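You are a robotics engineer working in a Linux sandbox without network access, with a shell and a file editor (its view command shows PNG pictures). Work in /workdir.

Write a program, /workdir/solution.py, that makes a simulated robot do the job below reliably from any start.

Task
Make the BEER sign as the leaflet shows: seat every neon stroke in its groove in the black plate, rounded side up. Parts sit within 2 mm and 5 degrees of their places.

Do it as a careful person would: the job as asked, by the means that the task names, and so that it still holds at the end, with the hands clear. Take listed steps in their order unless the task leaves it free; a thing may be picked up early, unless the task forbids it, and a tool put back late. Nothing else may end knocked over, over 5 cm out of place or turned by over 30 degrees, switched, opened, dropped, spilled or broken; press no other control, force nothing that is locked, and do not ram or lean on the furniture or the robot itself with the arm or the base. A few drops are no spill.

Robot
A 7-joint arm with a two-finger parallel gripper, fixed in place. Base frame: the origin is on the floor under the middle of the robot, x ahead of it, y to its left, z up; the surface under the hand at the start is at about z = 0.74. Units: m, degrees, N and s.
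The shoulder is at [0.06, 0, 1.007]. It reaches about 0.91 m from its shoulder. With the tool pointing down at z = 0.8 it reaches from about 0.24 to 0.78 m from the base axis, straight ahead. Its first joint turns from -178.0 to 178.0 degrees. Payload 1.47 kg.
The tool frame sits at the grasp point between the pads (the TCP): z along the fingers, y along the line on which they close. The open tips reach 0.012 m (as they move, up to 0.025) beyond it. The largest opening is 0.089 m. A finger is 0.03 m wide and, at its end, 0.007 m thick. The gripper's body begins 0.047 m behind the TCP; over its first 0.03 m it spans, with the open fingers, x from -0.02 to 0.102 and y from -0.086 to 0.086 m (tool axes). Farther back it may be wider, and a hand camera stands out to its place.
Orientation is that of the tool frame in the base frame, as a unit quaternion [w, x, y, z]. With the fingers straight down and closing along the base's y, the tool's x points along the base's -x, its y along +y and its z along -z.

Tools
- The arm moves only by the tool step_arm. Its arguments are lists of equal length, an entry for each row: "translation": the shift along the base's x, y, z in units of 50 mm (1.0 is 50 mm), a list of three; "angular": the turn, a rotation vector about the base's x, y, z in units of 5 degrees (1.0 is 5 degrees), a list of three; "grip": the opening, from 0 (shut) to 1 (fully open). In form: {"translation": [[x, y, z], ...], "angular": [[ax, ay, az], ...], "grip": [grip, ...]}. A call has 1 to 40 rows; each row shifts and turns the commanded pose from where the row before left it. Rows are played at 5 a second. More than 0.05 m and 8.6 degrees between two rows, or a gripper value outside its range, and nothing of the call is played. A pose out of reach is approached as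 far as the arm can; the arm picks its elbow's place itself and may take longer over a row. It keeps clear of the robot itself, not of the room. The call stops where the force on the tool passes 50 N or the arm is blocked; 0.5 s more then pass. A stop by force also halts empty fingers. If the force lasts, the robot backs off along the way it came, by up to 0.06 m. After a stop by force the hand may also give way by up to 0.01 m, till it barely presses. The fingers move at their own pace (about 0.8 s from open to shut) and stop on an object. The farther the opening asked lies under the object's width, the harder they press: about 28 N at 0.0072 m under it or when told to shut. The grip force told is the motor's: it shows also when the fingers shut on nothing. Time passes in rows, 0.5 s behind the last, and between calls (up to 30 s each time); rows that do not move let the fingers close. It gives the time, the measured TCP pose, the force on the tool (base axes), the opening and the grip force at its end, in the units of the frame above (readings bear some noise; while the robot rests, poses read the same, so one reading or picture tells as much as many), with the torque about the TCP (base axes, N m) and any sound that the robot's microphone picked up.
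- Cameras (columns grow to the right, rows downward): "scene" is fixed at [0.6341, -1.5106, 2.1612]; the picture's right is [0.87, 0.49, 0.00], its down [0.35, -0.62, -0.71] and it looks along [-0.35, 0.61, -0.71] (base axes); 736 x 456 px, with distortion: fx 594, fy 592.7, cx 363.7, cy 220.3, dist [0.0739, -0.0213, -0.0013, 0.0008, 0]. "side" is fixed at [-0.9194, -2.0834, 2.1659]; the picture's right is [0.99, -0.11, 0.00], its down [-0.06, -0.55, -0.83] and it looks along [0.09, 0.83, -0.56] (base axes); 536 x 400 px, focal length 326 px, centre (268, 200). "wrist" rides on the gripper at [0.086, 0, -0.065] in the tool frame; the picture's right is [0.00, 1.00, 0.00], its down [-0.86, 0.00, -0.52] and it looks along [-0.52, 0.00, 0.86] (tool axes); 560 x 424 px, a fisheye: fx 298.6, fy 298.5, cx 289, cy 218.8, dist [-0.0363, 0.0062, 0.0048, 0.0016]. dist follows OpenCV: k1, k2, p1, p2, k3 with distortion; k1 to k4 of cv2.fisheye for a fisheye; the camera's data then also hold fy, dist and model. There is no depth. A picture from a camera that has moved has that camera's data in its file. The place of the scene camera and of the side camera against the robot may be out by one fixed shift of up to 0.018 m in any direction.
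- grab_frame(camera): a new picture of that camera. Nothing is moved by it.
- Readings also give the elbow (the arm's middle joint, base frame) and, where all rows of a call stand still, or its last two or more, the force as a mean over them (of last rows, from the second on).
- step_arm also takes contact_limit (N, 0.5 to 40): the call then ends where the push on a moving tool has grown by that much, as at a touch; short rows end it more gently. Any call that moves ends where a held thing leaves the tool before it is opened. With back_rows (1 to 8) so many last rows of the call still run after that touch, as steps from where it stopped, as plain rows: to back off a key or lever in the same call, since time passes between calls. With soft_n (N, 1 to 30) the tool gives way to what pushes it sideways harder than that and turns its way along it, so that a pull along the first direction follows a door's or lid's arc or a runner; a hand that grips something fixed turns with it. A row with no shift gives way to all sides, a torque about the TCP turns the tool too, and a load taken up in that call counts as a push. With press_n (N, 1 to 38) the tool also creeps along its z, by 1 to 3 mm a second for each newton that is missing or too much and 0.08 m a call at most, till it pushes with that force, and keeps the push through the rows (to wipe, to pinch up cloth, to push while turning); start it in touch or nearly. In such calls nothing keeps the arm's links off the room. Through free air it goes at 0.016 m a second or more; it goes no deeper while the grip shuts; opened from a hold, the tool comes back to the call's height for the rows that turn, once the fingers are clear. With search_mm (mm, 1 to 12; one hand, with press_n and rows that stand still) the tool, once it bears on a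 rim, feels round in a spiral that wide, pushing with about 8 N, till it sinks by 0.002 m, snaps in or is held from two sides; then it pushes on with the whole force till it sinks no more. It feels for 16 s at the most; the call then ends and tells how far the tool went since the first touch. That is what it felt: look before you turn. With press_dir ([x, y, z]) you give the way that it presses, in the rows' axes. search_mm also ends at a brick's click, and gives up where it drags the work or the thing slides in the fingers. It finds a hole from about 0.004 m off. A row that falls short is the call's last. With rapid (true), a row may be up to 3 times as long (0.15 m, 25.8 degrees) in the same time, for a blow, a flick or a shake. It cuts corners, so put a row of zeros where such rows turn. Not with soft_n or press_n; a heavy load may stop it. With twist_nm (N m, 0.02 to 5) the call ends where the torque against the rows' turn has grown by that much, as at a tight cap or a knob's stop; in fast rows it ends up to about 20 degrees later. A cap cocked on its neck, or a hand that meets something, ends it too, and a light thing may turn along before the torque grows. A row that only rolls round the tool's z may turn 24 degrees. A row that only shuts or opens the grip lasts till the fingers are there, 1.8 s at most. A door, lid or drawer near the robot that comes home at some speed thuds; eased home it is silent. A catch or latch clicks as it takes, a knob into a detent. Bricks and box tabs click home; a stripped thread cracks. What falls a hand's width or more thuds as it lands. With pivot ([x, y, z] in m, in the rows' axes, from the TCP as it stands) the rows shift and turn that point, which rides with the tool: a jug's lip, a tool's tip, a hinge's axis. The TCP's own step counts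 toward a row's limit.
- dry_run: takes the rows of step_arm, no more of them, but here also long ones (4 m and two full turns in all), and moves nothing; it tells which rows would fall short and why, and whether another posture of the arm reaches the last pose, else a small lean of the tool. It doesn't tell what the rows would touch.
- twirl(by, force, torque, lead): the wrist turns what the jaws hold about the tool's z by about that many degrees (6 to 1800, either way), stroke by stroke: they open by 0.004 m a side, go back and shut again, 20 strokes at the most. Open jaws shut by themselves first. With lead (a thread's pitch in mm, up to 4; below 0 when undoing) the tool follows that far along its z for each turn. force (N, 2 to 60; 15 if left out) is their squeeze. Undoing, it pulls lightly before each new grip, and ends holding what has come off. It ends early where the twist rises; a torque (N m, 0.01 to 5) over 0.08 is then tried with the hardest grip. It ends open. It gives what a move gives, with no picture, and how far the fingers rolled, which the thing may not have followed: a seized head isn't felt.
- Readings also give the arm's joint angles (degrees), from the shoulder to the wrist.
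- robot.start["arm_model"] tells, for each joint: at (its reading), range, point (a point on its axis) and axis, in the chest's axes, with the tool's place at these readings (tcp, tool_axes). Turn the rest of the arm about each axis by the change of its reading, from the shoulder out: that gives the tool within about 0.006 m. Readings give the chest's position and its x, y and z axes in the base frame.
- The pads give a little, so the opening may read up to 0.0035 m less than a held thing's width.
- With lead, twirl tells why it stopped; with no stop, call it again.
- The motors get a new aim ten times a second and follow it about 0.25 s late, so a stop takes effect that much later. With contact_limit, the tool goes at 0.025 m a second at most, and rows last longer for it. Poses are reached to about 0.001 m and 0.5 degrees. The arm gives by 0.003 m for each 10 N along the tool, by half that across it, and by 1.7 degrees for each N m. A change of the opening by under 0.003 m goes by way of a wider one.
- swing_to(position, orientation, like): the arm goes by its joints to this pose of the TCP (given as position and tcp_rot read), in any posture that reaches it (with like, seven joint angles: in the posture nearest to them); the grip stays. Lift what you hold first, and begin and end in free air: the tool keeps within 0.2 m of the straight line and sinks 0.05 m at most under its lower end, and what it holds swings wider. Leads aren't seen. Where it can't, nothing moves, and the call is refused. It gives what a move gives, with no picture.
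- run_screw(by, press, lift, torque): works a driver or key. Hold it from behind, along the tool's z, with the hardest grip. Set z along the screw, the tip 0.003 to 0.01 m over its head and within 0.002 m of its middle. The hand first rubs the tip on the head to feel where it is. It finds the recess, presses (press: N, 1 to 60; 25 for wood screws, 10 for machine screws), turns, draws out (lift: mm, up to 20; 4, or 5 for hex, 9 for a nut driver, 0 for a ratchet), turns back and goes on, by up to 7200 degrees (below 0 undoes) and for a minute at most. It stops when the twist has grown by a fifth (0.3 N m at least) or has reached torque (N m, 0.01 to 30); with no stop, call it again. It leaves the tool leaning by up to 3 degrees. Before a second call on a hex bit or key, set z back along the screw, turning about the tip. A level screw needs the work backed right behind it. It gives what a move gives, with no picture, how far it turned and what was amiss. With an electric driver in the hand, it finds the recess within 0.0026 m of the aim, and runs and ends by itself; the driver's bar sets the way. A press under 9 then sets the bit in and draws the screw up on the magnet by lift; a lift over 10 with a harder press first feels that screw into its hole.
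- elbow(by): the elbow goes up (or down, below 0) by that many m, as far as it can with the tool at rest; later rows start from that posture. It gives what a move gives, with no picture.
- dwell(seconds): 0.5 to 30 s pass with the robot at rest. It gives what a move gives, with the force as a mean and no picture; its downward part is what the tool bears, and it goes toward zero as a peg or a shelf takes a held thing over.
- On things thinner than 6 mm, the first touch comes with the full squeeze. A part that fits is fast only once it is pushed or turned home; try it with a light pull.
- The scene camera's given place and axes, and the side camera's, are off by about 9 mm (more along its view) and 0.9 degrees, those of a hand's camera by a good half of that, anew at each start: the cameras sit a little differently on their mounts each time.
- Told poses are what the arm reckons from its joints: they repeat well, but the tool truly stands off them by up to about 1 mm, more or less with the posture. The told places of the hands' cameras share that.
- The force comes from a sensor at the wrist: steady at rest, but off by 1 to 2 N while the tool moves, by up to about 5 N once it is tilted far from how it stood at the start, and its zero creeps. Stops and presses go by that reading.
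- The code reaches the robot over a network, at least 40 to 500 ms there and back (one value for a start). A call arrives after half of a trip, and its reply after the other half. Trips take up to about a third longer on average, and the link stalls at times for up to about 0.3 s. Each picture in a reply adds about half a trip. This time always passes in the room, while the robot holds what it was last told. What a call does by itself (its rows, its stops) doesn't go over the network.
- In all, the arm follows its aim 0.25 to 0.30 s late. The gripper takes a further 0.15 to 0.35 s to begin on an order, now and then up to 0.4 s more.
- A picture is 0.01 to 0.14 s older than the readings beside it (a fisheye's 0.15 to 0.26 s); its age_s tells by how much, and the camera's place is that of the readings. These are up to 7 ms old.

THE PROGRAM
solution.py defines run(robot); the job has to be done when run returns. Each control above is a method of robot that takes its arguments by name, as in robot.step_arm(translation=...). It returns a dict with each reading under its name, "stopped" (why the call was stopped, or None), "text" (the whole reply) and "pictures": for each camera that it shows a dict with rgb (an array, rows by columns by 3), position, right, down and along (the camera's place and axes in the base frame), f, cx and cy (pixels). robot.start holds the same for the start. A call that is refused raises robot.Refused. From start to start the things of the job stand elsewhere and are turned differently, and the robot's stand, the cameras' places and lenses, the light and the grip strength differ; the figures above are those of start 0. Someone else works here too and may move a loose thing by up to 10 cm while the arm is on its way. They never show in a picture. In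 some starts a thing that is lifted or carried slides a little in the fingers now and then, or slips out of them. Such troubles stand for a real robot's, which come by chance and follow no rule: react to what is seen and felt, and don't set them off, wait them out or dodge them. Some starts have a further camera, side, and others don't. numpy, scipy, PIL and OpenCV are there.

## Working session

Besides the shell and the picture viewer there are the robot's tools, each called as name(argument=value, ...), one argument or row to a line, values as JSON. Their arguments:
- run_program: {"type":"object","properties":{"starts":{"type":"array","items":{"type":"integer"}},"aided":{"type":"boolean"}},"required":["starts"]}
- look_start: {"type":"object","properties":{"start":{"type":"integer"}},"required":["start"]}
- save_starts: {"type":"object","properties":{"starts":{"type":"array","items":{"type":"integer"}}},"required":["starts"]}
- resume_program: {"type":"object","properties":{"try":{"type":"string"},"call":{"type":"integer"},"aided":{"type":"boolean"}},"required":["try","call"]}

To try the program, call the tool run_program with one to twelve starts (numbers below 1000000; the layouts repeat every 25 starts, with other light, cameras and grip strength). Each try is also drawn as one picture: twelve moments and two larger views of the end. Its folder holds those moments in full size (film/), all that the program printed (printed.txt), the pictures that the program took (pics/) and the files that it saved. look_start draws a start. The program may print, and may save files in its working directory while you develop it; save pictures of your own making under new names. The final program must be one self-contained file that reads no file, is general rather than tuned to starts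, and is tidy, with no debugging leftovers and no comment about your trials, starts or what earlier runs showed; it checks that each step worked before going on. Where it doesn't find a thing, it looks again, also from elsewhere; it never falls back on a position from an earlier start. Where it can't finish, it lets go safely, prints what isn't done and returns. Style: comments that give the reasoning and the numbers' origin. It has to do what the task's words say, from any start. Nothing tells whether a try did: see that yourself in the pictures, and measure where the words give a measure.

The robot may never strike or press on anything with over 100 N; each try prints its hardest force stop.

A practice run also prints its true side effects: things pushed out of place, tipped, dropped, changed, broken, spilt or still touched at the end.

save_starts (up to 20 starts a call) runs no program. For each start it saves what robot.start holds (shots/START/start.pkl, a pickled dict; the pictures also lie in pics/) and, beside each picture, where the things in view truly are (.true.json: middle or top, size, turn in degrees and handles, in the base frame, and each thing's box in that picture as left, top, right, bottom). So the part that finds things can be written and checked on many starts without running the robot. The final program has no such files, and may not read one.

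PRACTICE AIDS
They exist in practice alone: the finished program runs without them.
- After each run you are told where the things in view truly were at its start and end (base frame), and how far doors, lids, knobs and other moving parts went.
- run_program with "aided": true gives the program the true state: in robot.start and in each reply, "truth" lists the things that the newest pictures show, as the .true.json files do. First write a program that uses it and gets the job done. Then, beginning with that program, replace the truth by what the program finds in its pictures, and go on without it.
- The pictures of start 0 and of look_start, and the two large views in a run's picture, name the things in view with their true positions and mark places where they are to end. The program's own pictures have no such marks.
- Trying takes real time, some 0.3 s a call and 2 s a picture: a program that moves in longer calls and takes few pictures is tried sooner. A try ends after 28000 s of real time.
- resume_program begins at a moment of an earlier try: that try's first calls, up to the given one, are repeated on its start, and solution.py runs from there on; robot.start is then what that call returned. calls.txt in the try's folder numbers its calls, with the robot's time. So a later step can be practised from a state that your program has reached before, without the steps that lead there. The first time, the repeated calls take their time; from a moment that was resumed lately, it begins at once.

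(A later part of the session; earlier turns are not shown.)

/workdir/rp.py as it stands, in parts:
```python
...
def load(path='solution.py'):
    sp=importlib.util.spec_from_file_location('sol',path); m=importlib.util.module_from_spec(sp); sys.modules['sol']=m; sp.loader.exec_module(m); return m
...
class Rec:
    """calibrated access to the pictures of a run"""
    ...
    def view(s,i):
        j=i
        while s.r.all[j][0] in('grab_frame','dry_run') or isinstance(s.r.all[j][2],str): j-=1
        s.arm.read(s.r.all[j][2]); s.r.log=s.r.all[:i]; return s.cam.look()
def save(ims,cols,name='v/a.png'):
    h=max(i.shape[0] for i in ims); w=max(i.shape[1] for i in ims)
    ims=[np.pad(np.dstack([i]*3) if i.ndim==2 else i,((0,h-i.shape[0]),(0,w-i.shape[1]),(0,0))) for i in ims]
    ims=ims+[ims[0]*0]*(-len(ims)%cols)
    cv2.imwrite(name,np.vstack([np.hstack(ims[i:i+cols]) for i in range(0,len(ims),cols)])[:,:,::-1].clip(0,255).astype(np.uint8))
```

View /workdir/v/a.png

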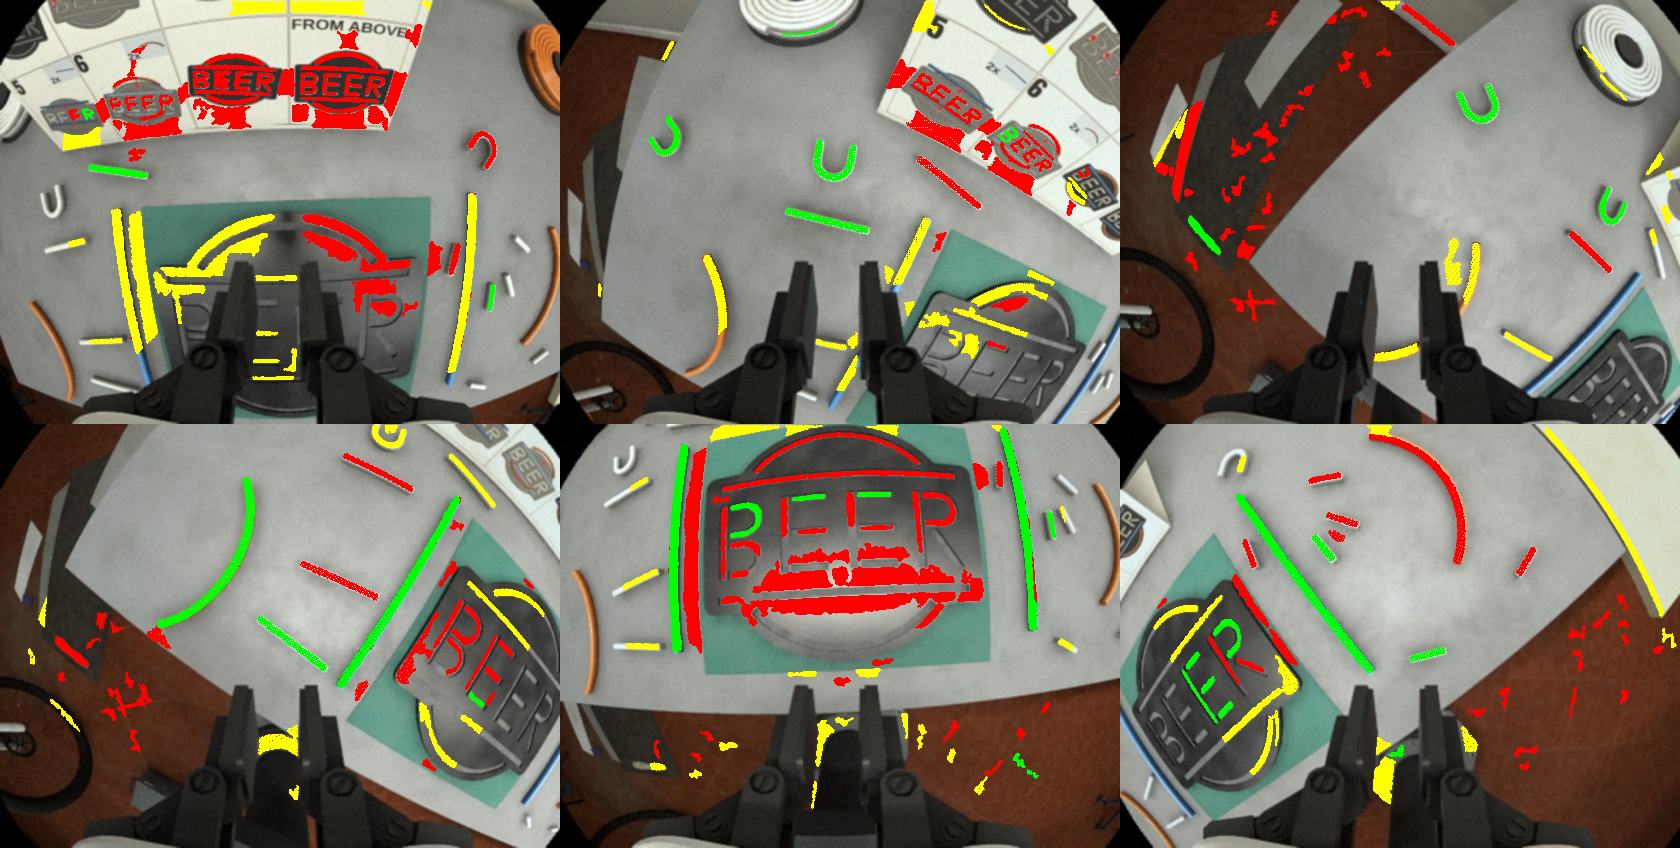

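```bash
cd /workdir && ls && cat src/a_geom.py src/b_arm.py
```

```text
base.py
cal.py
cal0.pkl
mk.sh
pics
rp.py
runs
shots
solution.py
src
start0
t1.py
t2.py
t3.py
t4.py
v
import cv2
import numpy as np
from scipy.spatial import cKDTree
from scipy.spatial.transform import Rotation

inv = np.linalg.inv
norm = np.linalg.norm


# ---------------------------------------------------------------------------
# Poses
# ---------------------------------------------------------------------------

def pose(x=0.0, y=0.0, z=0.0, rx=0.0, ry=0.0, rz=0.0):
    """A 4 x 4 pose from a shift and a rotation vector."""
    T = np.eye(4)
    T[:3, :3] = cv2.Rodrigues(np.radians([rx, ry, rz]))[0]
    T[:3, 3] = x, y, z
    return T


def moved(T, points):
    return np.asarray(points) @ T[:3, :3].T + T[:3, 3]


def raised(T, by):
    return pose(z=by) @ T


def rotvec(T):
    return Rotation.from_matrix(T[:3, :3]).as_rotvec(degrees=True)


def bearing(v):
    return np.degrees(np.arctan2(v[1], v[0]))


def heading(angle):
    return np.array([np.cos(np.radians(angle)), np.sin(np.radians(angle)), 0.0])


def wrap(angle):
    return (angle + 180.0) % 360.0 - 180.0


def unit(v):
    return v / np.maximum(norm(v, axis=-1, keepdims=True), 1e-9)


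UP = np.array([0.0, 0.0, 1.0])
FINGERS_DOWN = pose(rx=180)
HALF_TURN = pose(rz=180)


# ---------------------------------------------------------------------------
# The kit: sizes as measured on the strokes and the plate
# ---------------------------------------------------------------------------

WIDTH, HEIGHT = 8.0, 16.0       # cross-section of the neon strip
PLATE_TOP = 12.0                # over the table: 2 of mat and 10 of plate
GROOVE_DEPTH = 5.0
WALL_SEEN = 4.5                 # the dark band that a groove's wall shows

# Cross-section (sideways, up): a foot with a 1 mm lead-in, flat flanks, a round top.
PROFILE = np.array([(3.0, 0.0), (4.0, 1.0), (4.0, 4.5), (4.0, 8.0)]
                   + [(4 * np.cos(a), 12 + 4 * np.sin(a)) for a in np.linspace(0, np.pi, 11)]
                   + [(-4.0, 8.0), (-4.0, 4.5), (-4.0, 1.0), (-3.0, 0.0), (-1.0, 0.0), (1.0, 0.0)])


class Shape:
    """One kind of stroke: PROFILE swept along a centre line in the plane z = 0."""

    def __init__(self, name, colour, length, curve=None):
        self.name, self.colour, self.length = name, colour, length
        self.straight = curve is None
        self.curve = curve or (lambda s: np.c_[s, 0 * s, 0 * s])
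        self.line = self.stations(0.5)[0]
        self.middle = self.line.mean(0)
        self.tree = cKDTree(self.line[:, :2])

    def stations(self, step):
        """Points of the centre line from end to end, their tangents and left normals."""
        s = np.linspace(-0.5, 0.5, int(self.length / step) + 2) * self.length
        along = unit(self.curve(s + 0.01) - self.curve(s - 0.01))
        return self.curve(s), along, np.cross(UP, along)

    def skin(self, step):
        """Surface points, one ring of PROFILE for each station."""
        centre, _, left = self.stations(step)
        return centre[:, None] + left[:, None] * PROFILE[:, :1] + UP * PROFILE[:, 1:]

    def contains(self, points):
        side, index = self.tree.query(points[..., :2], distance_upper_bound=WIDTH)
        z = points[..., 2]
        return ((np.hypot(side, np.maximum(z - 12, 0)) < 3.7) & (z > 0.5)
                & (index > 0) & (index < len(self.line) - 1))


BOW_RADIUS, BOW_LEG, ARC_RADIUS = 17.5, 19.0, 128.0


def bow_curve(s):
    """A U about the centre of its bend, open towards -x."""
    a = np.clip(s / BOW_RADIUS, -np.pi / 2, np.pi / 2)
    return np.c_[BOW_RADIUS * np.cos(a) - abs(s - a * BOW_RADIUS), BOW_RADIUS * np.sin(a), 0 * s]


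def arc_curve(s):
    """An arc through the origin that bulges towards +y."""
    return ARC_RADIUS * np.c_[np.sin(s / ARC_RADIUS), np.cos(s / ARC_RADIUS) - 1, 0 * s]


UPRIGHT = Shape("upright", "white", 90.0)
BOW = Shape("bow", "white", np.pi * BOW_RADIUS + 2 * BOW_LEG, bow_curve)
LEG = Shape("leg", "white", 50.0)
BAR = Shape("bar", "white", 38.5)
LINE = Shape("line", "blue", 280.0)
ARC = Shape("arc", "orange", 219.0, arc_curve)
SHAPES = (UPRIGHT, BOW, LEG, BAR, LINE, ARC)


class Groove:
    """Where a stroke belongs. Plate frame: on its top face, x along the word, y up the letters."""

    def __init__(self, name, shape, x, y, turn):
        self.name, self.shape = name, shape
        self.seat = pose(x, y, -GROOVE_DEPTH, rz=turn)


# In the order of the leaflet's steps 2 to 6.
GROOVES = (
    [Groove(f"upright of the {letter}", UPRIGHT, x, 0, 90)
     for letter, x in (("B", -134), ("first E", -60), ("second E", 14), ("R", 88))]
    + [Groove("upper bow of the B", BOW, -107.5, 23.5, 0),
       Groove("lower bow of the B", BOW, -107.5, -23.5, 0),
       Groove("bow of the R", BOW, 114.5, 23.5, 0),
       Groove("leg of the R", LEG, 119, -25, -56)]
    + [Groove(f"{row} bar of the {letter}", BAR, x, y, 0)
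       for letter, x in (("first E", -33.25), ("second E", 40.75))
       for row, y in (("top", 41), ("middle", 0), ("bottom", -41))]
    + [Groove("upper blue line", LINE, 0, 69, 0), Groove("lower blue line", LINE, 0, -69, 0),
       Groove("upper orange arc", ARC, 0, ARC_RADIUS, 0),
       Groove("lower orange arc", ARC, 0, -ARC_RADIUS, 180)])


def plate_distance(points):
    """How far points lie outside the plate: a 320 x 170 board across a disc of radius 143."""
    x, y = abs(points[..., 0]), abs(points[..., 1])
    return np.minimum(np.maximum(x - 160, y - 85), np.hypot(x, y) - 143)


def plate_rims():
    """Points on the plate's outline and on the grooves' rims, and the way each wall faces."""
    points, faces = [], []
    for side in (-1, 1):
        rim = [((160, y, 0), (1, 0, 0)) for y in range(-65, 66, 5)]
        rim += [((k * x, 85, 0), (0, 1, 0)) for x in range(122, 143, 5) for k in (-1, 1)]
        rim += [(143 * heading(a), heading(a)) for a in np.linspace(40, 140, 40)]
        points.append(side * np.array([r[0] for r in rim]))
        faces.append(side * np.array([r[1] for r in rim]))
    outline = sum(map(len, points))
    for groove in GROOVES:
        centre, along, left = groove.shape.stations(4.0)
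        inner, across = slice(1, -1), np.array([[-2.0], [0.0], [2.0]])
        # A groove leaves 0.3 beside its stroke and 0.6 at each end.
        rim = [centre[inner] + 4.3 * left[inner], centre[inner] - 4.3 * left[inner],
               centre[0] - 0.6 * along[0] + across * left[0],
               centre[-1] + 0.6 * along[-1] + across * left[-1]]
        face = [-left[inner], left[inner], [along[0]] * 3, [-along[-1]] * 3]
        points.append(moved(raised(groove.seat, GROOVE_DEPTH), np.vstack(rim)))
        faces.append(np.vstack(face) @ groove.seat[:3, :3].T)
    points = np.vstack(points)
    return points, np.vstack(faces), np.arange(len(points)) < outline


RIMS, RIM_FACES, RIM_IS_OUTLINE = plate_rims()


# ---------------------------------------------------------------------------
# The arm
# ---------------------------------------------------------------------------

SHOULDER = np.array([60.0, 0.0, 1007.0])
FULL_OPENING = 88.7
NOMINAL_CAMERA = np.array([86.0, 0.0, -65.0])


def tip_depth(opening):
    """How far the tips reach beyond the TCP: they ride on 55 mm links, 12 open and 25 at most."""
    return np.sqrt(55.0 ** 2 - (opening / 2 - 8.9) ** 2) - 30.1


def split(tool):
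    """A tool pose as the bearing of its x axis and a lean (a level rotation vector) after that."""
    axis = np.cross(-UP, tool[:3, 2])
    lean = unit(axis) * np.degrees(np.arctan2(norm(axis), -tool[2, 2]))
    return bearing((pose(0, 0, 0, *-lean) @ tool)[:3, 0]), lean


def twist(tool):
    """About what the last joint reads at this pose: 0 with the camera on the far side."""
    return wrap(bearing(tool[:3, 3] - SHOULDER) - split(tool)[0])


def spare_reach(tool):
    """By how much the pose lies inside the arm's reach.

    From the arm model: the sixth joint is 247 behind the TCP and 76 off the tool's axis,
    and the two long links add up to 649. Folded up, the hand stays 180 from the shoulder.
    """
    wrist = tool[:3, 3] - 247 * tool[:3, 2] - SHOULDER
    along = wrist @ tool[:3, 2]
    across = np.sqrt(max(wrist @ wrist - along ** 2, 0.0))
    return min(649 - np.hypot(along, across - 76), norm(wrist[:2]) - 170)


class Arm:
    """Moves the tool to poses in the base frame and keeps the last readings."""

    def __init__(self, robot):
        self.robot = robot
        self.read(robot.start)
        self.aim = self.tool.copy()     # the commanded pose, from which rows count
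        self.grip = self.opening

    def read(self, reply):
        self.reply = reply
        self.tool = pose(*1000 * np.array(reply["position"]))
        self.tool[:3, :3] = Rotation.from_quat(np.roll(reply["tcp_rot"], -1)).as_matrix()
        self.opening = 1000 * reply["grip_width"]
        self.force = np.array(reply.get("mean force", reply["ft_force"]))

    def path(self, goal, step=40.0, start=None):
        """Poses on the straight way to goal, turning so that the last joint stays in range."""
        if start is None:
            start, joint = self.aim, self.reply["joint angles"][6]
            twist0 = joint + wrap(twist(start) - joint)
        else:
            twist0 = twist(start)
        (_, lean0), (_, lean1) = split(start), split(goal)
        p0, p1 = start[:3, 3] - SHOULDER, goal[:3, 3] - SHOULDER
        yaw0, yaw1 = bearing(p0) - twist0, bearing(p1) - twist(goal)
        turn = np.hypot(yaw1 - yaw0, norm(lean1 - lean0))
        count = int(max(norm(p1 - p0) / step, turn / 6.5)) + 1
        nearest = min(norm(p0[:2]), norm(p1[:2]), 260.0)    # bend round the robot's own base
        poses = []
        for f in np.arange(1, count + 1) / count:
            p = p0 + f * (p1 - p0)
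            p[:2] *= max(1.0, nearest / norm(p[:2]))
            poses.append(pose(*(SHOULDER + p), *(lean0 + f * (lean1 - lean0)))
                         @ pose(rz=yaw0 + f * (yaw1 - yaw0)) @ FINGERS_DOWN)
        return poses

    def play(self, poses, **options):
        """Send poses as rows. False if the arm stopped or fell short on the way."""
        rows = []
        for before, after in zip([self.aim] + poses, poses):
            shift, turn = after[:3, 3] - before[:3, 3], rotvec(after @ inv(before))
            parts = int(max(norm(shift) / 48, norm(turn) / 8.3)) + 1    # the limits of one row
            rows += [((shift / parts / 50).tolist(), (turn / parts / 5).tolist())] * parts
        for first in range(0, len(rows), 40):
            shifts, turns = zip(*rows[first:first + 40])
            grip = [float(np.clip(self.grip / FULL_OPENING, 0, 1))] * len(shifts)
            self.read(self.robot.step_arm(translation=list(shifts), angular=list(turns),
                                          grip=grip, **options))
            if self.reply["stopped"] or "out of reach" in self.reply["text"]:
                self.aim = self.tool.copy()
                return False
        self.aim = poses[-1].copy()
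        return True

    def move(self, *goals, grip=None, step=40.0, rest=0, **options):
        """Through free air to each goal in turn, then rest for so many rows."""
        if grip is not None:
            self.grip = grip
        poses = self.path(goals[0], step)
        for goal in goals[1:]:
            poses += self.path(goal, step, poses[-1])
        arrived = self.play(poses + poses[-1:] * rest, **options)
        # Half of a miss is taken for a lasting offset, the rest for the joints' friction.
        miss = np.r_[self.tool[:3, 3] - self.aim[:3, 3], rotvec(self.tool @ inv(self.aim))] / 2
        self.aim[:3, :3] = pose(*miss)[:3, :3] @ self.aim[:3, :3]
        self.aim[:3, 3] += miss[:3]
        return arrived

        self.grip = opening
        self.play([self.aim])

    def unwind(self, goal):
        """To a pose high in free air, ending with the elbow straight above the arm."""
        way = bearing(goal[:3, 3] - SHOULDER)
        try:
            self.read(self.robot.swing_to(
                position=(goal[:3, 3] / 1000).tolist(),
                orientation=np.roll(Rotation.from_matrix(goal[:3, :3]).as_quat(), 1).tolist(),
                like=[float(way), 0, 0, 120, 0, 60, float(twist(goal))]))
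            self.aim = self.tool.copy()
        except self.robot.Refused:
            self.move(goal)
```

```bash
cd /workdir && cat src/c_view.py
```

```text
# ---------------------------------------------------------------------------
# Seeing: the wrist camera, and fitting known outlines to its pictures
# ---------------------------------------------------------------------------

class Camera:
    """The wrist camera, with the corrections to its told place and lens."""

    def __init__(self, arm):
        self.arm = arm
        self.mount = np.eye(4)      # the true camera in the frame of the told one
        self.lens = np.zeros(4)     # added to f, cx, cy and 100 k1
        self.tools = []             # the tool in the told camera's frame, picture by picture

    def look(self):
        view = View(self, self.arm.robot.grab_frame(camera="wrist")["pictures"]["wrist"])
        # The told camera is rigid on the tool and has a digit more than the tool's reading.
        self.tools.append(inv(view.told) @ self.arm.tool)
        tool = np.median(self.tools, axis=0)
        tool[:3, :3] = Rotation.from_matrix(np.mean(self.tools, axis=0)[:3, :3]).as_matrix()
        view.tool = view.told @ tool
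        return view


def box(xs, ys, zs):
    return np.array([(x, y, z) for x in xs for y in ys for z in zs], float)


class View:
    """One picture of the wrist camera."""

    def __init__(self, camera, picture):
        self.camera, self.picture = camera, picture
        self.tool, self.opening = camera.arm.tool, camera.arm.opening
        self.told = pose(*1000 * np.array(picture["position"]))
        axes = np.array([picture["right"], picture["down"], picture["along"]]).T
        self.told[:3, :3] = Rotation.from_matrix(axes).as_matrix()
        self.rgb = cv2.GaussianBlur(np.asarray(picture["rgb"], np.float32), (0, 0), 0.6)
        self.signals = {}
        self.clear = self.unobstructed()

    @property
    def eye(self):
        return self.told @ self.camera.mount

    def pixels(self, local, lens=None):
        """Points in the camera's frame as pixels, by OpenCV's fisheye model."""
        p = self.picture
        df, dx, dy, dk = self.camera.lens if lens is None else lens
        radius = np.hypot(local[..., 0], local[..., 1]) + 1e-9
        angle = np.arctan2(radius, local[..., 2])
        k, a2 = p["dist"], angle ** 2
        scale = angle * (1 + a2 * (k[0] + dk / 100 + a2 * (k[1] + a2 * (k[2] + a2 * k[3])))) / radius
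        return np.stack([p["cx"] + dx + (p["f"] + df) * scale * local[..., 0],
                         p["cy"] + dy + (p["fy"] + df) * scale * local[..., 1]], -1)

    def project(self, points):
        return self.pixels(moved(inv(self.eye), points))

    def paint(self, mask, solids, value):
        """Fill the outline of each convex set of points."""
        for corners in np.rint(self.project(solids).clip(-3000, 3000)).astype(np.int32):
            cv2.fillConvexPoly(mask, cv2.convexHull(corners), value)

    def unobstructed(self):
        """The pixels inside the lens's circle that the hand does not cover."""
        rows, columns = self.rgb.shape[:2]
        mask = np.zeros((rows, columns), np.uint8)
        cv2.circle(mask, (int(self.picture["cx"]), int(self.picture["cy"])), 298, 1, -1)
        cv2.rectangle(mask, (0, 0), (columns - 1, rows - 1), 0, 2)
        half, tip = self.opening / 2, tip_depth(self.opening)
        solids = [box((-38, 40), (-60, 60), (-62, -58))]
        for s in (-1, 1):
            # A finger: its tip, the thicker part from 19 above that, and the links.
            solids += [box((-16, 16), (s * (half - 0.5), s * (half + 9)), (tip, tip - 45)),
                       box((-16, 16), (s * half, s * (half + 14)), (tip - 18, tip - 45)),
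                       np.r_[box((-18, 18), (s * half, s * (half + 22)), (tip - 39,)),
                             box((-18, 18), (s * 3, s * (half + 45)), (-60,))],
                       box((-12, 12), (s * 20, s * (half / 2 + 68)), (-32, -62))]
        self.paint(mask, moved(self.tool, np.array(solids)), 0)
        return mask

    def without(self, strokes):
        """The clear pixels, less those that these (shape, pose) pairs cover."""
        mask = self.clear.copy()
        for shape, place in strokes:
            rings = moved(place, shape.skin(8.0))
            self.paint(mask, np.concatenate([rings[:-1], rings[1:]], 1), 0)
        return cv2.erode(mask, np.ones((5, 5), np.uint8))

    def signal(self, name):
        """An image in which things of this colour stand out; ratios, so shadows matter little."""
        if name not in self.signals:
            r, g, b = np.moveaxis(np.log(self.rgb + 25), 2, 0)
            self.signals[name] = 100 * {"white": (r + g + b) / 3, "green": g - r,
                                        "blue": b - r, "orange": r - b}[name]
        return self.signals[name]


def sample(image, pixels, how=cv2.INTER_LINEAR):
    pixels = pixels.astype(np.float32)
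    return cv2.remap(image, pixels[..., 0], pixels[..., 1], how)


def grid(frame, half_x, half_y, cell):
    """Points that cover a rectangle in the frame's x-y plane, rows along y."""
    x, y = np.meshgrid(np.arange(-half_x, half_x + 1e-6, cell), np.arange(-half_y, half_y + 1e-6, cell))
    return moved(frame, np.stack([x, y, 0 * x], -1))


def outline_edges(eye):
    """The plate's outline where no side wall shows: there the mat begins right behind it.

    Edges are (points, tangents, a direction across, sign of the signal's step that way).
    """
    use = RIM_IS_OUTLINE & (((eye - RIMS) * RIM_FACES).sum(1) < 0)
    return RIMS[use], np.cross(RIM_FACES[use], UP), RIM_FACES[use], np.ones(use.sum())


def plate_edges(eye):
    """The rims and the feet of the walls. Walls are darker than the top and the grooves' floors."""
    sight = eye - RIMS
    facing = (sight * RIM_FACES).sum(1)
    tangents = np.cross(RIM_FACES, UP)
    # A wall's width in pixels; the two edges of a thinner one than 3 run together.
    band = 300 * WALL_SEEN * facing / norm(sight, axis=1) / norm(np.cross(sight, tangents), axis=1)
    rim = (band < -1) | ((band > 3) & ~RIM_IS_OUTLINE)
    foot = (band > 3) & (facing < 1.2 * eye[2]) & ~RIM_IS_OUTLINE
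    return (np.r_[RIMS[rim], RIMS[foot] - WALL_SEEN * UP], np.r_[tangents[rim], tangents[foot]],
            np.r_[RIM_FACES[rim], RIM_FACES[foot]], np.r_[-1.0 * (band[rim] > 0), np.ones(foot.sum())])


def stroke_edges(shape):
    """The edge model of a stroke: its two sides as seen from the eye, and its cut ends."""
    centre, along, left = shape.stations(2.0)
    rings = shape.skin(2.0)
    stations = np.arange(1, len(centre) - 1)

    def edges(eye):
        spot = np.c_[((eye - centre) * left).sum(1), np.full(len(centre), eye[2])][stations, None]
        to_rim, to_middle = PROFILE - spot, [0, HEIGHT / 2] - spot
        angle = np.arctan2(to_middle[..., 0] * to_rim[..., 1] - to_middle[..., 1] * to_rim[..., 0],
                           (to_middle * to_rim).sum(2))
        one, other = rings[stations, angle.argmin(1)], rings[stations, angle.argmax(1)]
        falls = -np.ones(len(stations))
        parts = [(one, along[stations], one - other, falls), (other, along[stations], other - one, falls)]
        for end, outward in ((0, -along[0]), (-1, along[-1])):
            ring, onward = rings[end], np.roll(rings[end], -1, 0)
            points, tangents = (ring + onward) / 2, unit(onward - ring)
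            sight = unit(eye - points)
            skin_shows = (sight * np.cross(tangents, along[end])).sum(1) > 0.1
            # A cut face is duller than the skin, but may be lighter or darker than what is behind it.
            use = (skin_shows | (sight @ outward > 0.25)) & (abs((sight * tangents).sum(1)) < 0.85)
            parts.append((points[use], tangents[use], np.tile(outward, (use.sum(), 1)), -1.0 * skin_shows[use]))
        parts = [np.concatenate(column) for column in zip(*parts)]
        if shape.straight:
            return parts
        rays = parts[0][:, None] + unit(eye - parts[0])[:, None] * np.arange(3, 40, 3)[:, None]
        free = ~shape.contains(rays).any(1)
        return [column[free] for column in parts]

    return edges


EDGES = {shape: stroke_edges(shape) for shape in SHAPES}


class Matches:
    """For each edge point of a model, the steepest step in the picture within reach pixels of it."""

    def __init__(self, view, place, model, signal, mask, reach, least=4.0):
        local = inv(view.eye) @ place
        points, tangents, across, sign = model(inv(local)[:3, 3])
        at = view.pixels(moved(local, points))
        seen = sample(mask, at[None], cv2.INTER_NEAREST)[0] > 0 if len(at) else np.zeros(0, bool)
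        self.view, self.points, self.sign, at = view, points[seen], sign[seen], at[seen]
        along = unit(view.pixels(moved(local, self.points + 0.1 * tangents[seen])) - at)
        self.normal = np.c_[-along[:, 1], along[:, 0]]
        side = view.pixels(moved(local, self.points + 0.1 * across[seen])) - at
        self.normal *= np.where((side * self.normal).sum(1) < 0, -1, 1)[:, None]
        self.found, self.weight = at, np.zeros(len(at))
        if not len(at):
            return
        offsets = np.arange(-reach - 1, reach + 1.01, 0.5)
        line = at[:, None] + self.normal[:, None] * offsets[:, None]
        profile = np.mean([sample(view.signal(signal), line + k * along[:, None], cv2.INTER_CUBIC)
                           for k in (-1.5, -0.5, 0.5, 1.5)], axis=0)
        slope, offsets = profile[:, 2:] - profile[:, :-2], offsets[1:-1]
        slope = np.where(sign[seen, None] == 0, abs(slope), slope * sign[seen, None])
        slope *= sample(mask, line[:, 1:-1], cv2.INTER_NEAREST)
        best = slope.argmax(1)
        inside = best.clip(1, len(offsets) - 2)
        before, peak, after = (slope[np.arange(len(at)), inside + k] for k in (-1, 0, 1))
        shift = offsets[inside] + 0.25 * (before - after) / np.minimum(before - 2 * peak + after, -1e-6)
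        good = (best == inside) & (peak > least)
        self.found = at + self.normal * np.where(good, shift, 0)[:, None]
        self.weight = np.where(good, np.minimum(peak / (2.5 * least), 1), 0)

    def misses(self, local, lens=None):
        return ((self.view.pixels(moved(local, self.points), lens) - self.found) * self.normal).sum(1)

    def agree(self, place, within=1.0):
        return (self.weight > 0) & (abs(self.misses(inv(self.view.eye) @ place)) < within)


def adjust(misses, x, spread, scale):
    """A robust Gauss-Newton step on x, which is expected within spread of zero."""
    base = misses(x)
    slopes = np.stack([(misses(x + d) - base) / 1e-3 for d in 1e-3 * np.eye(len(x))], 1)
    prior, step = np.asarray(spread, float) ** -2, np.zeros(len(x))
    for _ in range(5):
        weight = 1 / (1 + ((base + slopes @ step) / scale) ** 2)
        step = -np.linalg.solve(slopes.T @ (slopes * weight[:, None]) + np.diag(prior),
                                slopes.T @ (weight * base) + prior * x)
    return x + step


class Fit:
    """The pose near guess at which a model's edges lie on those of one or more pictures.

    spread tells how far the pose may be off, in its own axes. support is the share of
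    the edge points in view that the pictures bear out.
    """

    def __init__(self, views, masks, guess, model, signal, spread, reaches, least=4.0):
        # A seventh unknown takes up that blur and shading make a thing look fatter or thinner.
        x, spread = np.zeros(7), np.r_[spread, 0.5]

        def misses(m, v):
            return m.misses(inv(m.view.eye) @ guess @ pose(*v[:6])) + v[6] * m.sign

        for reach in reaches:
            found = [Matches(view, guess @ pose(*x[:6]), model, signal, mask, reach, least)
                     for view, mask in zip(views, masks)]
            x = adjust(lambda v: np.concatenate([m.weight * misses(m, v) for m in found]),
                       x, spread, 0.3 * reach)
        self.pose, self.change = guess @ pose(*x[:6]), x
        self.points = np.concatenate([m.points for m in found])
        self.sign = np.concatenate([m.sign for m in found])
        self.agree = np.concatenate([(m.weight > 0) & (abs(misses(m, x)) < 1.2) for m in found])
        self.support = self.agree.sum() / max(len(self.agree), 15)


def green_pixels(view):
    r, g, b = np.moveaxis(cv2.blur(view.rgb, (3, 3)) + 8, 2, 0)
    return ((g > 1.2 * r) & (g > 0.95 * b)).astype(np.float32)


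def spot_plate(view, top):
    """A rough pose of the plate, as the hole that it makes in the green of the mat, or None."""
    cell = 5.0
    points = grid(pose(400, 100, top), 700, 900, cell)
    at = view.project(points)
    green = sample(green_pixels(view) * view.clear, at)
    best = (0.0, None)
    for turn in range(0, 180, 3):
        distance = plate_distance(grid(pose(rz=-turn), 200, 200, cell))
        pattern = ((distance > 0) & (distance < 20)) - 2.0 * (distance < 0)
        score = cv2.filter2D(green, -1, pattern / (pattern > 0).sum(), borderType=cv2.BORDER_CONSTANT)
        if score.max() > best[0]:
            best = (score.max(), pose(*points.reshape(-1, 3)[score.argmax()], rz=turn))
    return best[1] if best[0] > 0.2 else None


def camera_over(point, height, way, lean):
    """The tool pose that puts the camera over a point; at a lean of 31 it looks straight down."""
    tool = pose(rz=way) @ pose(ry=-lean) @ FINGERS_DOWN
    tool[:3, 3] = point + height * UP - tool[:3, :3] @ NOMINAL_CAMERA
    return tool


def calibrate(camera, views, plate):
    """Fit the camera's mount and lens and the plate's pose to pictures from several sides."""
    # The mount is told to within some 5 mm and half a degree; the plate lies level.
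    spread = np.r_[6, 6, 6, 1, 1, 1, 20, 20, 4, 0.1, 0.1, 5, 1, 1, 1, 0.2]

    def refine(x, plate, model, signal, reaches):
        for reach in reaches:
            camera.mount, camera.lens = pose(*x[:6]), x[12:]
            found = [Matches(v, plate @ pose(*x[6:12]), model, signal, v.without([]), reach) for v in views]
            x = adjust(lambda v: np.concatenate([
                m.weight * m.misses(inv(m.view.told @ pose(*v[:6])) @ plate @ pose(*v[6:12]), v[12:])
                for m in found]), x, spread, 0.3 * reach)
        camera.mount, camera.lens = pose(*x[:6]), x[12:]
        return np.concatenate([m.agree(plate @ pose(*x[6:12])) for m in found]).mean(), x, plate

    _, x, _ = refine(np.zeros(16), plate, outline_edges, "green", (30, 20, 10, 5, 3))
    plate, x[6:12] = plate @ pose(*x[6:12]), 0
    # The outline is the same after half a turn; the letters are not.
    _, x, plate = max((refine(x, p, plate_edges, "white", (3,)) for p in (plate, plate @ HALF_TURN)),
                      key=lambda result: result[0])
    support, x, plate = refine(x, plate, plate_edges, "white", (2.5, 2, 1.5))
    return plate @ pose(*x[6:12]), support
```

```bash
cd /workdir && cat src/d_find.py src/x1.py src/dev.py mk.sh rp.py t4.py
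```

```text
# ---------------------------------------------------------------------------
# Finding the leaflet and the loose strokes
# ---------------------------------------------------------------------------

def disc(diameter):
    return cv2.getStructuringElement(cv2.MORPH_ELLIPSE, (diameter, diameter))


def spot_leaflet(view, table):
    """The middle of the leaflet's foot, a bright edge 420 long behind the plate, or None."""
    best = (0.0, None)
    for turn in np.arange(-20, 20.1, 0.5):
        points = grid(table @ pose(0, 270, 4, rz=turn), 400, 130, 2.0)
        at = view.project(points)
        bright = cv2.blur(sample(view.signal("white"), at), (3, 3))
        seen = cv2.erode(sample(view.clear, at, cv2.INTER_NEAREST), disc(9))
        step = np.clip(np.roll(bright, -2, 0) - np.roll(bright, 2, 0), -10, 40) * seen
        step[:3] = step[-3:] = 0
        score = cv2.blur(step, (211, 1), borderType=cv2.BORDER_CONSTANT)
        if score.max() > best[0]:
            best = (score.max(), pose(*points.reshape(-1, 3)[score.argmax()] - 4 * UP,
                                      rz=bearing(table[:3, 0]) + turn))
    return best[1] if best[0] > 15 else None


def patches(view, frame, half):
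    """Narrow white, blue or orange patches in a square of the frame's plane.

    Each is (colour, its points at 1 mm spacing, whether all of it is in view).
    """
    points = grid(frame, half, half, 1.0)
    at = view.project(points)
    seen = sample(view.clear, at, cv2.INTER_NEAREST)
    border = cv2.erode(seen, disc(7), borderValue=0) == 0
    for colour, least in (("white", 7), ("blue", 25), ("orange", 25)):
        level = cv2.GaussianBlur(sample(view.signal(colour), at), (0, 0), 1.0)
        # The ground is what is left when things under 27 wide are taken away; closing
        # first makes one broad thing of a reel's turns.
        ground = cv2.morphologyEx(cv2.morphologyEx(level, cv2.MORPH_CLOSE, disc(5)), cv2.MORPH_OPEN, disc(27))
        rise = (level - ground) * seen
        # Cut each patch at half of its own height, which gives its true ends.
        mask = (rise > least) & (rise > 0.5 * cv2.dilate(rise, disc(15)))
        mask = cv2.morphologyEx(mask.astype(np.uint8), cv2.MORPH_OPEN, disc(3))
        count, labels, stats, _ = cv2.connectedComponentsWithStats(mask)
        for label in range(1, count):
            x, y, w, h, area = stats[label]
            if 110 < area < 9000:
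                window = np.s_[y:y + h, x:x + w]
                own = labels[window] == label
                yield colour, points[window][own], not border[window][own].any()


def lay_over(shape, patch, floor):
    """The pose in which a shape standing at height floor best covers a patch, and the mean miss."""
    middle = patch[:, :2].mean(0)
    spots = patch[::len(patch) // 150 + 1, :2] - middle
    tree, line = cKDTree(patch[:, :2] - middle), (shape.line - shape.middle)[::4, :2]

    def miss(turn):
        R = pose(rz=turn)[:2, :2]
        outside = np.maximum(shape.tree.query(spots @ R + shape.middle[:2])[0] - WIDTH / 2, 0)
        return outside.mean() + tree.query(line @ R.T)[0].mean()

    axis = bearing(np.linalg.eigh(np.cov(patch[:, :2].T))[1][:, 1])
    turns = [axis] if shape.straight else [axis, axis + 180] if shape is ARC else range(0, 360, 10)
    turn = min(turns, key=miss)
    return pose(*middle, floor, rz=turn) @ pose(*-shape.middle), miss(turn)


def end_support(shape, fit):
    """The share of borne-out points at the worse of the cut ends in view; None if none is."""
    index = shape.tree.query(fit.points[:, :2])[1]
    ends = [fit.agree[(index == end) & (fit.sign != 0)] for end in (0, len(shape.line) - 1)]
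    return min((end.mean() for end in ends if len(end) >= 4), default=None)


STANDING = (5, 5, 0.05, 0.05, 0.05, 8)      # a stroke on a level surface can only shift and turn


def identify(view, colour, patch, floor):
    """Which stroke stands where this patch is: (shape, pose, merit), or None."""
    found = []
    for shape in SHAPES:
        if shape.colour == colour:
            guess, miss = lay_over(shape, patch, floor)
            if miss < 3:
                fit = Fit([view], [view.clear], guess, EDGES[shape], colour, STANDING, (4, 3, 2), 2.5)
                ends = end_support(shape, fit) or 0
                if fit.support > 0.55 and ends > 0.3:
                    found.append((shape, fit.pose, fit.support + ends / 2))
    return max(found, key=lambda f: f[2], default=None)


def run(robot):
    arm=Arm(robot); cam=Camera(arm)
    v=View(cam,robot.start['pictures']['wrist'])
    plate=spot_plate(v,752); dbg('first',six(plate))
    way=bearing(plate[:3,3]-SHOULDER)
    arm.set_grip(18)
    arm.unwind(pose(*(SHOULDER+330*heading(way)),rz=way)@FINGERS_DOWN)
    arm.move(camera_over(plate[:3,3],300,way,25),rest=2)
    views=[cam.look()]
    plate=spot_plate(views[0],752); dbg('second',six(plate))
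    c=plate[:3,3]; way=bearing(c-SHOULDER)
    for turn,out,h,lean in ((0,30,140,0),(-90,0,220,25),(-110,40,130,0),(90,0,220,25),(110,40,130,0),(60,110,190,-15)):
        arm.move(camera_over(c+out*heading(way+turn),h,way+turn,lean),rest=2); views.append(cam.look())
    plate,sup=calibrate(cam,views,plate); dbg('cal',six(plate),sup,six(cam.mount),cam.lens)
    for x,y in ((0,170),(-300,150),(-520,0),(-300,-90),(0,-90),(300,-90),(520,0),(300,150)):
        p=moved(plate,[x,y,0]); way=bearing(p-SHOULDER)
        for back in range(0,300,10):
            T=camera_over(p-back*heading(way),310,way,25)
            if spare_reach(T)>15: break
        else:
            for back in range(0,300,10):
                T=camera_over(p+back*heading(way),310,way,10)
                if spare_reach(T)>15: break
        arm.move(T,rest=2); cam.look(); dbg(back,arm.reply['joint angles'])


# ---- development recorder ----
import pickle as _pk, traceback as _tb
_run = run
class _Rec:
    def __init__(s, r):
        s.r = r; s.Refused = r.Refused; s.start = r.start; s.log = [('start', {}, s.slim(r.start))]
    def slim(s, x):
        x = dict(x); x['pictures'] = {c: {**p, 'rgb': cv2.imencode('.png', p['rgb'])[1]} for c, p in x.get('pictures', {}).items() if c == 'wrist'}
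        return x
    def __getattr__(s, n):
        def f(**k):
            try: x = getattr(s.r, n)(**k)
            except s.Refused as e:
                s.log.append((n, k, str(e))); print('REFUSED', n, e); raise
            s.log.append((n, k, s.slim(x)))
            extra = [l for l in x['text'].split('\n') if l.split(':')[0] not in ('t','position','tcp_rot','ft_force','mean force','wrist_torque','grip_width','grasp_force','joint angles','elbow',"joints allow a turn about the tool's z of",'chest position','chest axes','taken') and 'changed by as much as was asked' not in l]
            if extra: print('   [%d]' % (len(s.log) - 1), ' | '.join(extra))
            return x
        return f
def run(robot):
    global _R
    _R = r = _Rec(robot)
    np.set_printoptions(precision=2, suppress=True, linewidth=200)
    try: _run(r)
    finally:
        _pk.dump(r.log, open('rec.pkl', 'wb')); print('\n' * 2500)
def dbg(*a):
    print('[%d]' % (len(_R.log) - 1), *[round(float(x), 2) if isinstance(x, (float, np.floating)) else x for x in a])
def six(T): return np.r_[T[:3, 3], rotvec(T)]
#!/bin/bash
# mk.sh main.py : development build
cat src/a_geom.py src/b_arm.py src/c_view.py src/d_find.py "$@" src/dev.py > solution.py
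"""offline replay helpers"""
import pickle,cv2,numpy as np,sys,importlib.util
np.set_printoptions(precision=2,suppress=True,linewidth=200)
def load(path='solution.py'):
    sp=importlib.util.spec_from_file_location('sol',path); m=importlib.util.module_from_spec(sp); sys.modules['sol']=m; sp.loader.exec_module(m); return m
def fat(x):
    x=dict(x); x['pictures']={c:{**p,'rgb':cv2.imdecode(p['rgb'],1)} for c,p in x.get('pictures',{}).items()}; return x
class End(BaseException): pass
class Replay:
    class Refused(Exception): pass
    def __init__(s,d,stop=None):
        s.all=pickle.load(open(f'runs/{d}/rec.pkl','rb')); s.start=fat(s.all[0][2]); s.log=s.all[:1]; s.stop=stop or len(s.all)
    def __getattr__(s,n):
        def f(**k):
            i=len(s.log)
            if i>=min(s.stop,len(s.all)): raise End()
            if s.all[i][0]!=n: print('diverged at',i,n,s.all[i][0]); raise End()
            s.log.append(s.all[i])
            if isinstance(s.all[i][2],str): raise s.Refused(s.all[i][2])
            return fat(s.all[i][2])
        return f
class Rec:
    """calibrated access to the pictures of a run"""
    def __init__(s,S,d,ncal=7):
        import os
        s.S=S; s.r=Replay(d); S._R=s.r; s.arm=S.Arm(s.r); s.cam=S.Camera(s.arm); s.ids=[i for i,l in enumerate(s.r.all) if l[0]=='grab_frame']
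        f=f'runs/{d}/cal.pkl'
        if not os.path.exists(f):
            V=[s.view(i) for i in s.ids[:ncal]]; p=S.calibrate(s.cam,V,S.spot_plate(V[0],752))[0]; pickle.dump((p,s.cam.mount,s.cam.lens,s.cam.tools),open(f,'wb'))
        s.plate,s.cam.mount,s.cam.lens,s.cam.tools=pickle.load(open(f,'rb'))
    def view(s,i):
        j=i
        while s.r.all[j][0] in('grab_frame','dry_run') or isinstance(s.r.all[j][2],str): j-=1
        s.arm.read(s.r.all[j][2]); s.r.log=s.r.all[:i]; return s.cam.look()
def save(ims,cols,name='v/a.png'):
    h=max(i.shape[0] for i in ims); w=max(i.shape[1] for i in ims)
    ims=[np.pad(np.dstack([i]*3) if i.ndim==2 else i,((0,h-i.shape[0]),(0,w-i.shape[1]),(0,0))) for i in ims]
    ims=ims+[ims[0]*0]*(-len(ims)%cols)
    cv2.imwrite(name,np.vstack([np.hstack(ims[i:i+cols]) for i in range(0,len(ims),cols)])[:,:,::-1].clip(0,255).astype(np.uint8))
from rp import *
import time
S=load(); out=[]
for d in (1,4,6,9,12,7):
    R=Rec(S,f'007_start{d}'); table=S.raised(R.plate,-12)
    T={}
    for l in R.r.all:
        for t in l[2].get('truth',[]): T[tuple(t['centre'])]=t
    T=list(T.values()); C=np.array([t['centre'][:2] for t in T])*1e3; hit=np.zeros(len(T),int); E=[]; t0=time.time(); M=[]
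    print(d,'leaflet',S.six(S.inv(table)@S.spot_leaflet(R.view(R.ids[7]),table)))
    for i in R.ids[7:]:
        v=R.view(i); im=v.rgb.copy()
        for col,pts,whole in S.patches(v,S.pose(*v.eye[:2,3],table[2,3]+13),300):
            q=v.project(pts).astype(int); r=S.identify(v,col,pts,table[2,3]) if whole else None
            im[q[:,1].clip(0,423),q[:,0].clip(0,559)]=(0,255,0) if r else (255,0,0) if whole else (255,255,0)
            if r:
                c=S.moved(r[1],[1.25,0,0] if r[0] is S.BOW else [0,-21.4,0] if r[0] is S.ARC else [0,0,0])[:2]; e=np.linalg.norm(C-c,axis=1); k=e.argmin()
                if e[k]<5 and r[0].name in T[k]['name']: hit[k]+=1; E.append(e[k]); M.append(r[2])
                else: print('  wrong',i,r[0].name,round(r[2],2),S.moved(S.inv(table),r[1][:3,3]),T[k]['name'],e[k].round(1))
        if d==4: out.append(im)
    print('  hits',hit,'err',np.mean(E).round(2),np.max(E).round(2),'merit',np.percentile(M,[0,10,50]),time.time()-t0)
save(out[:6],3)
```

```bash
cd /workdir && cat > t5.py <<'EOF'
from rp import *
S=load()
R=Rec(S,'007_start4')
save([R.view(i).rgb for i in R.ids[7:13]],3)
EOF
python3 t5.py
```

```text
(no output)
```

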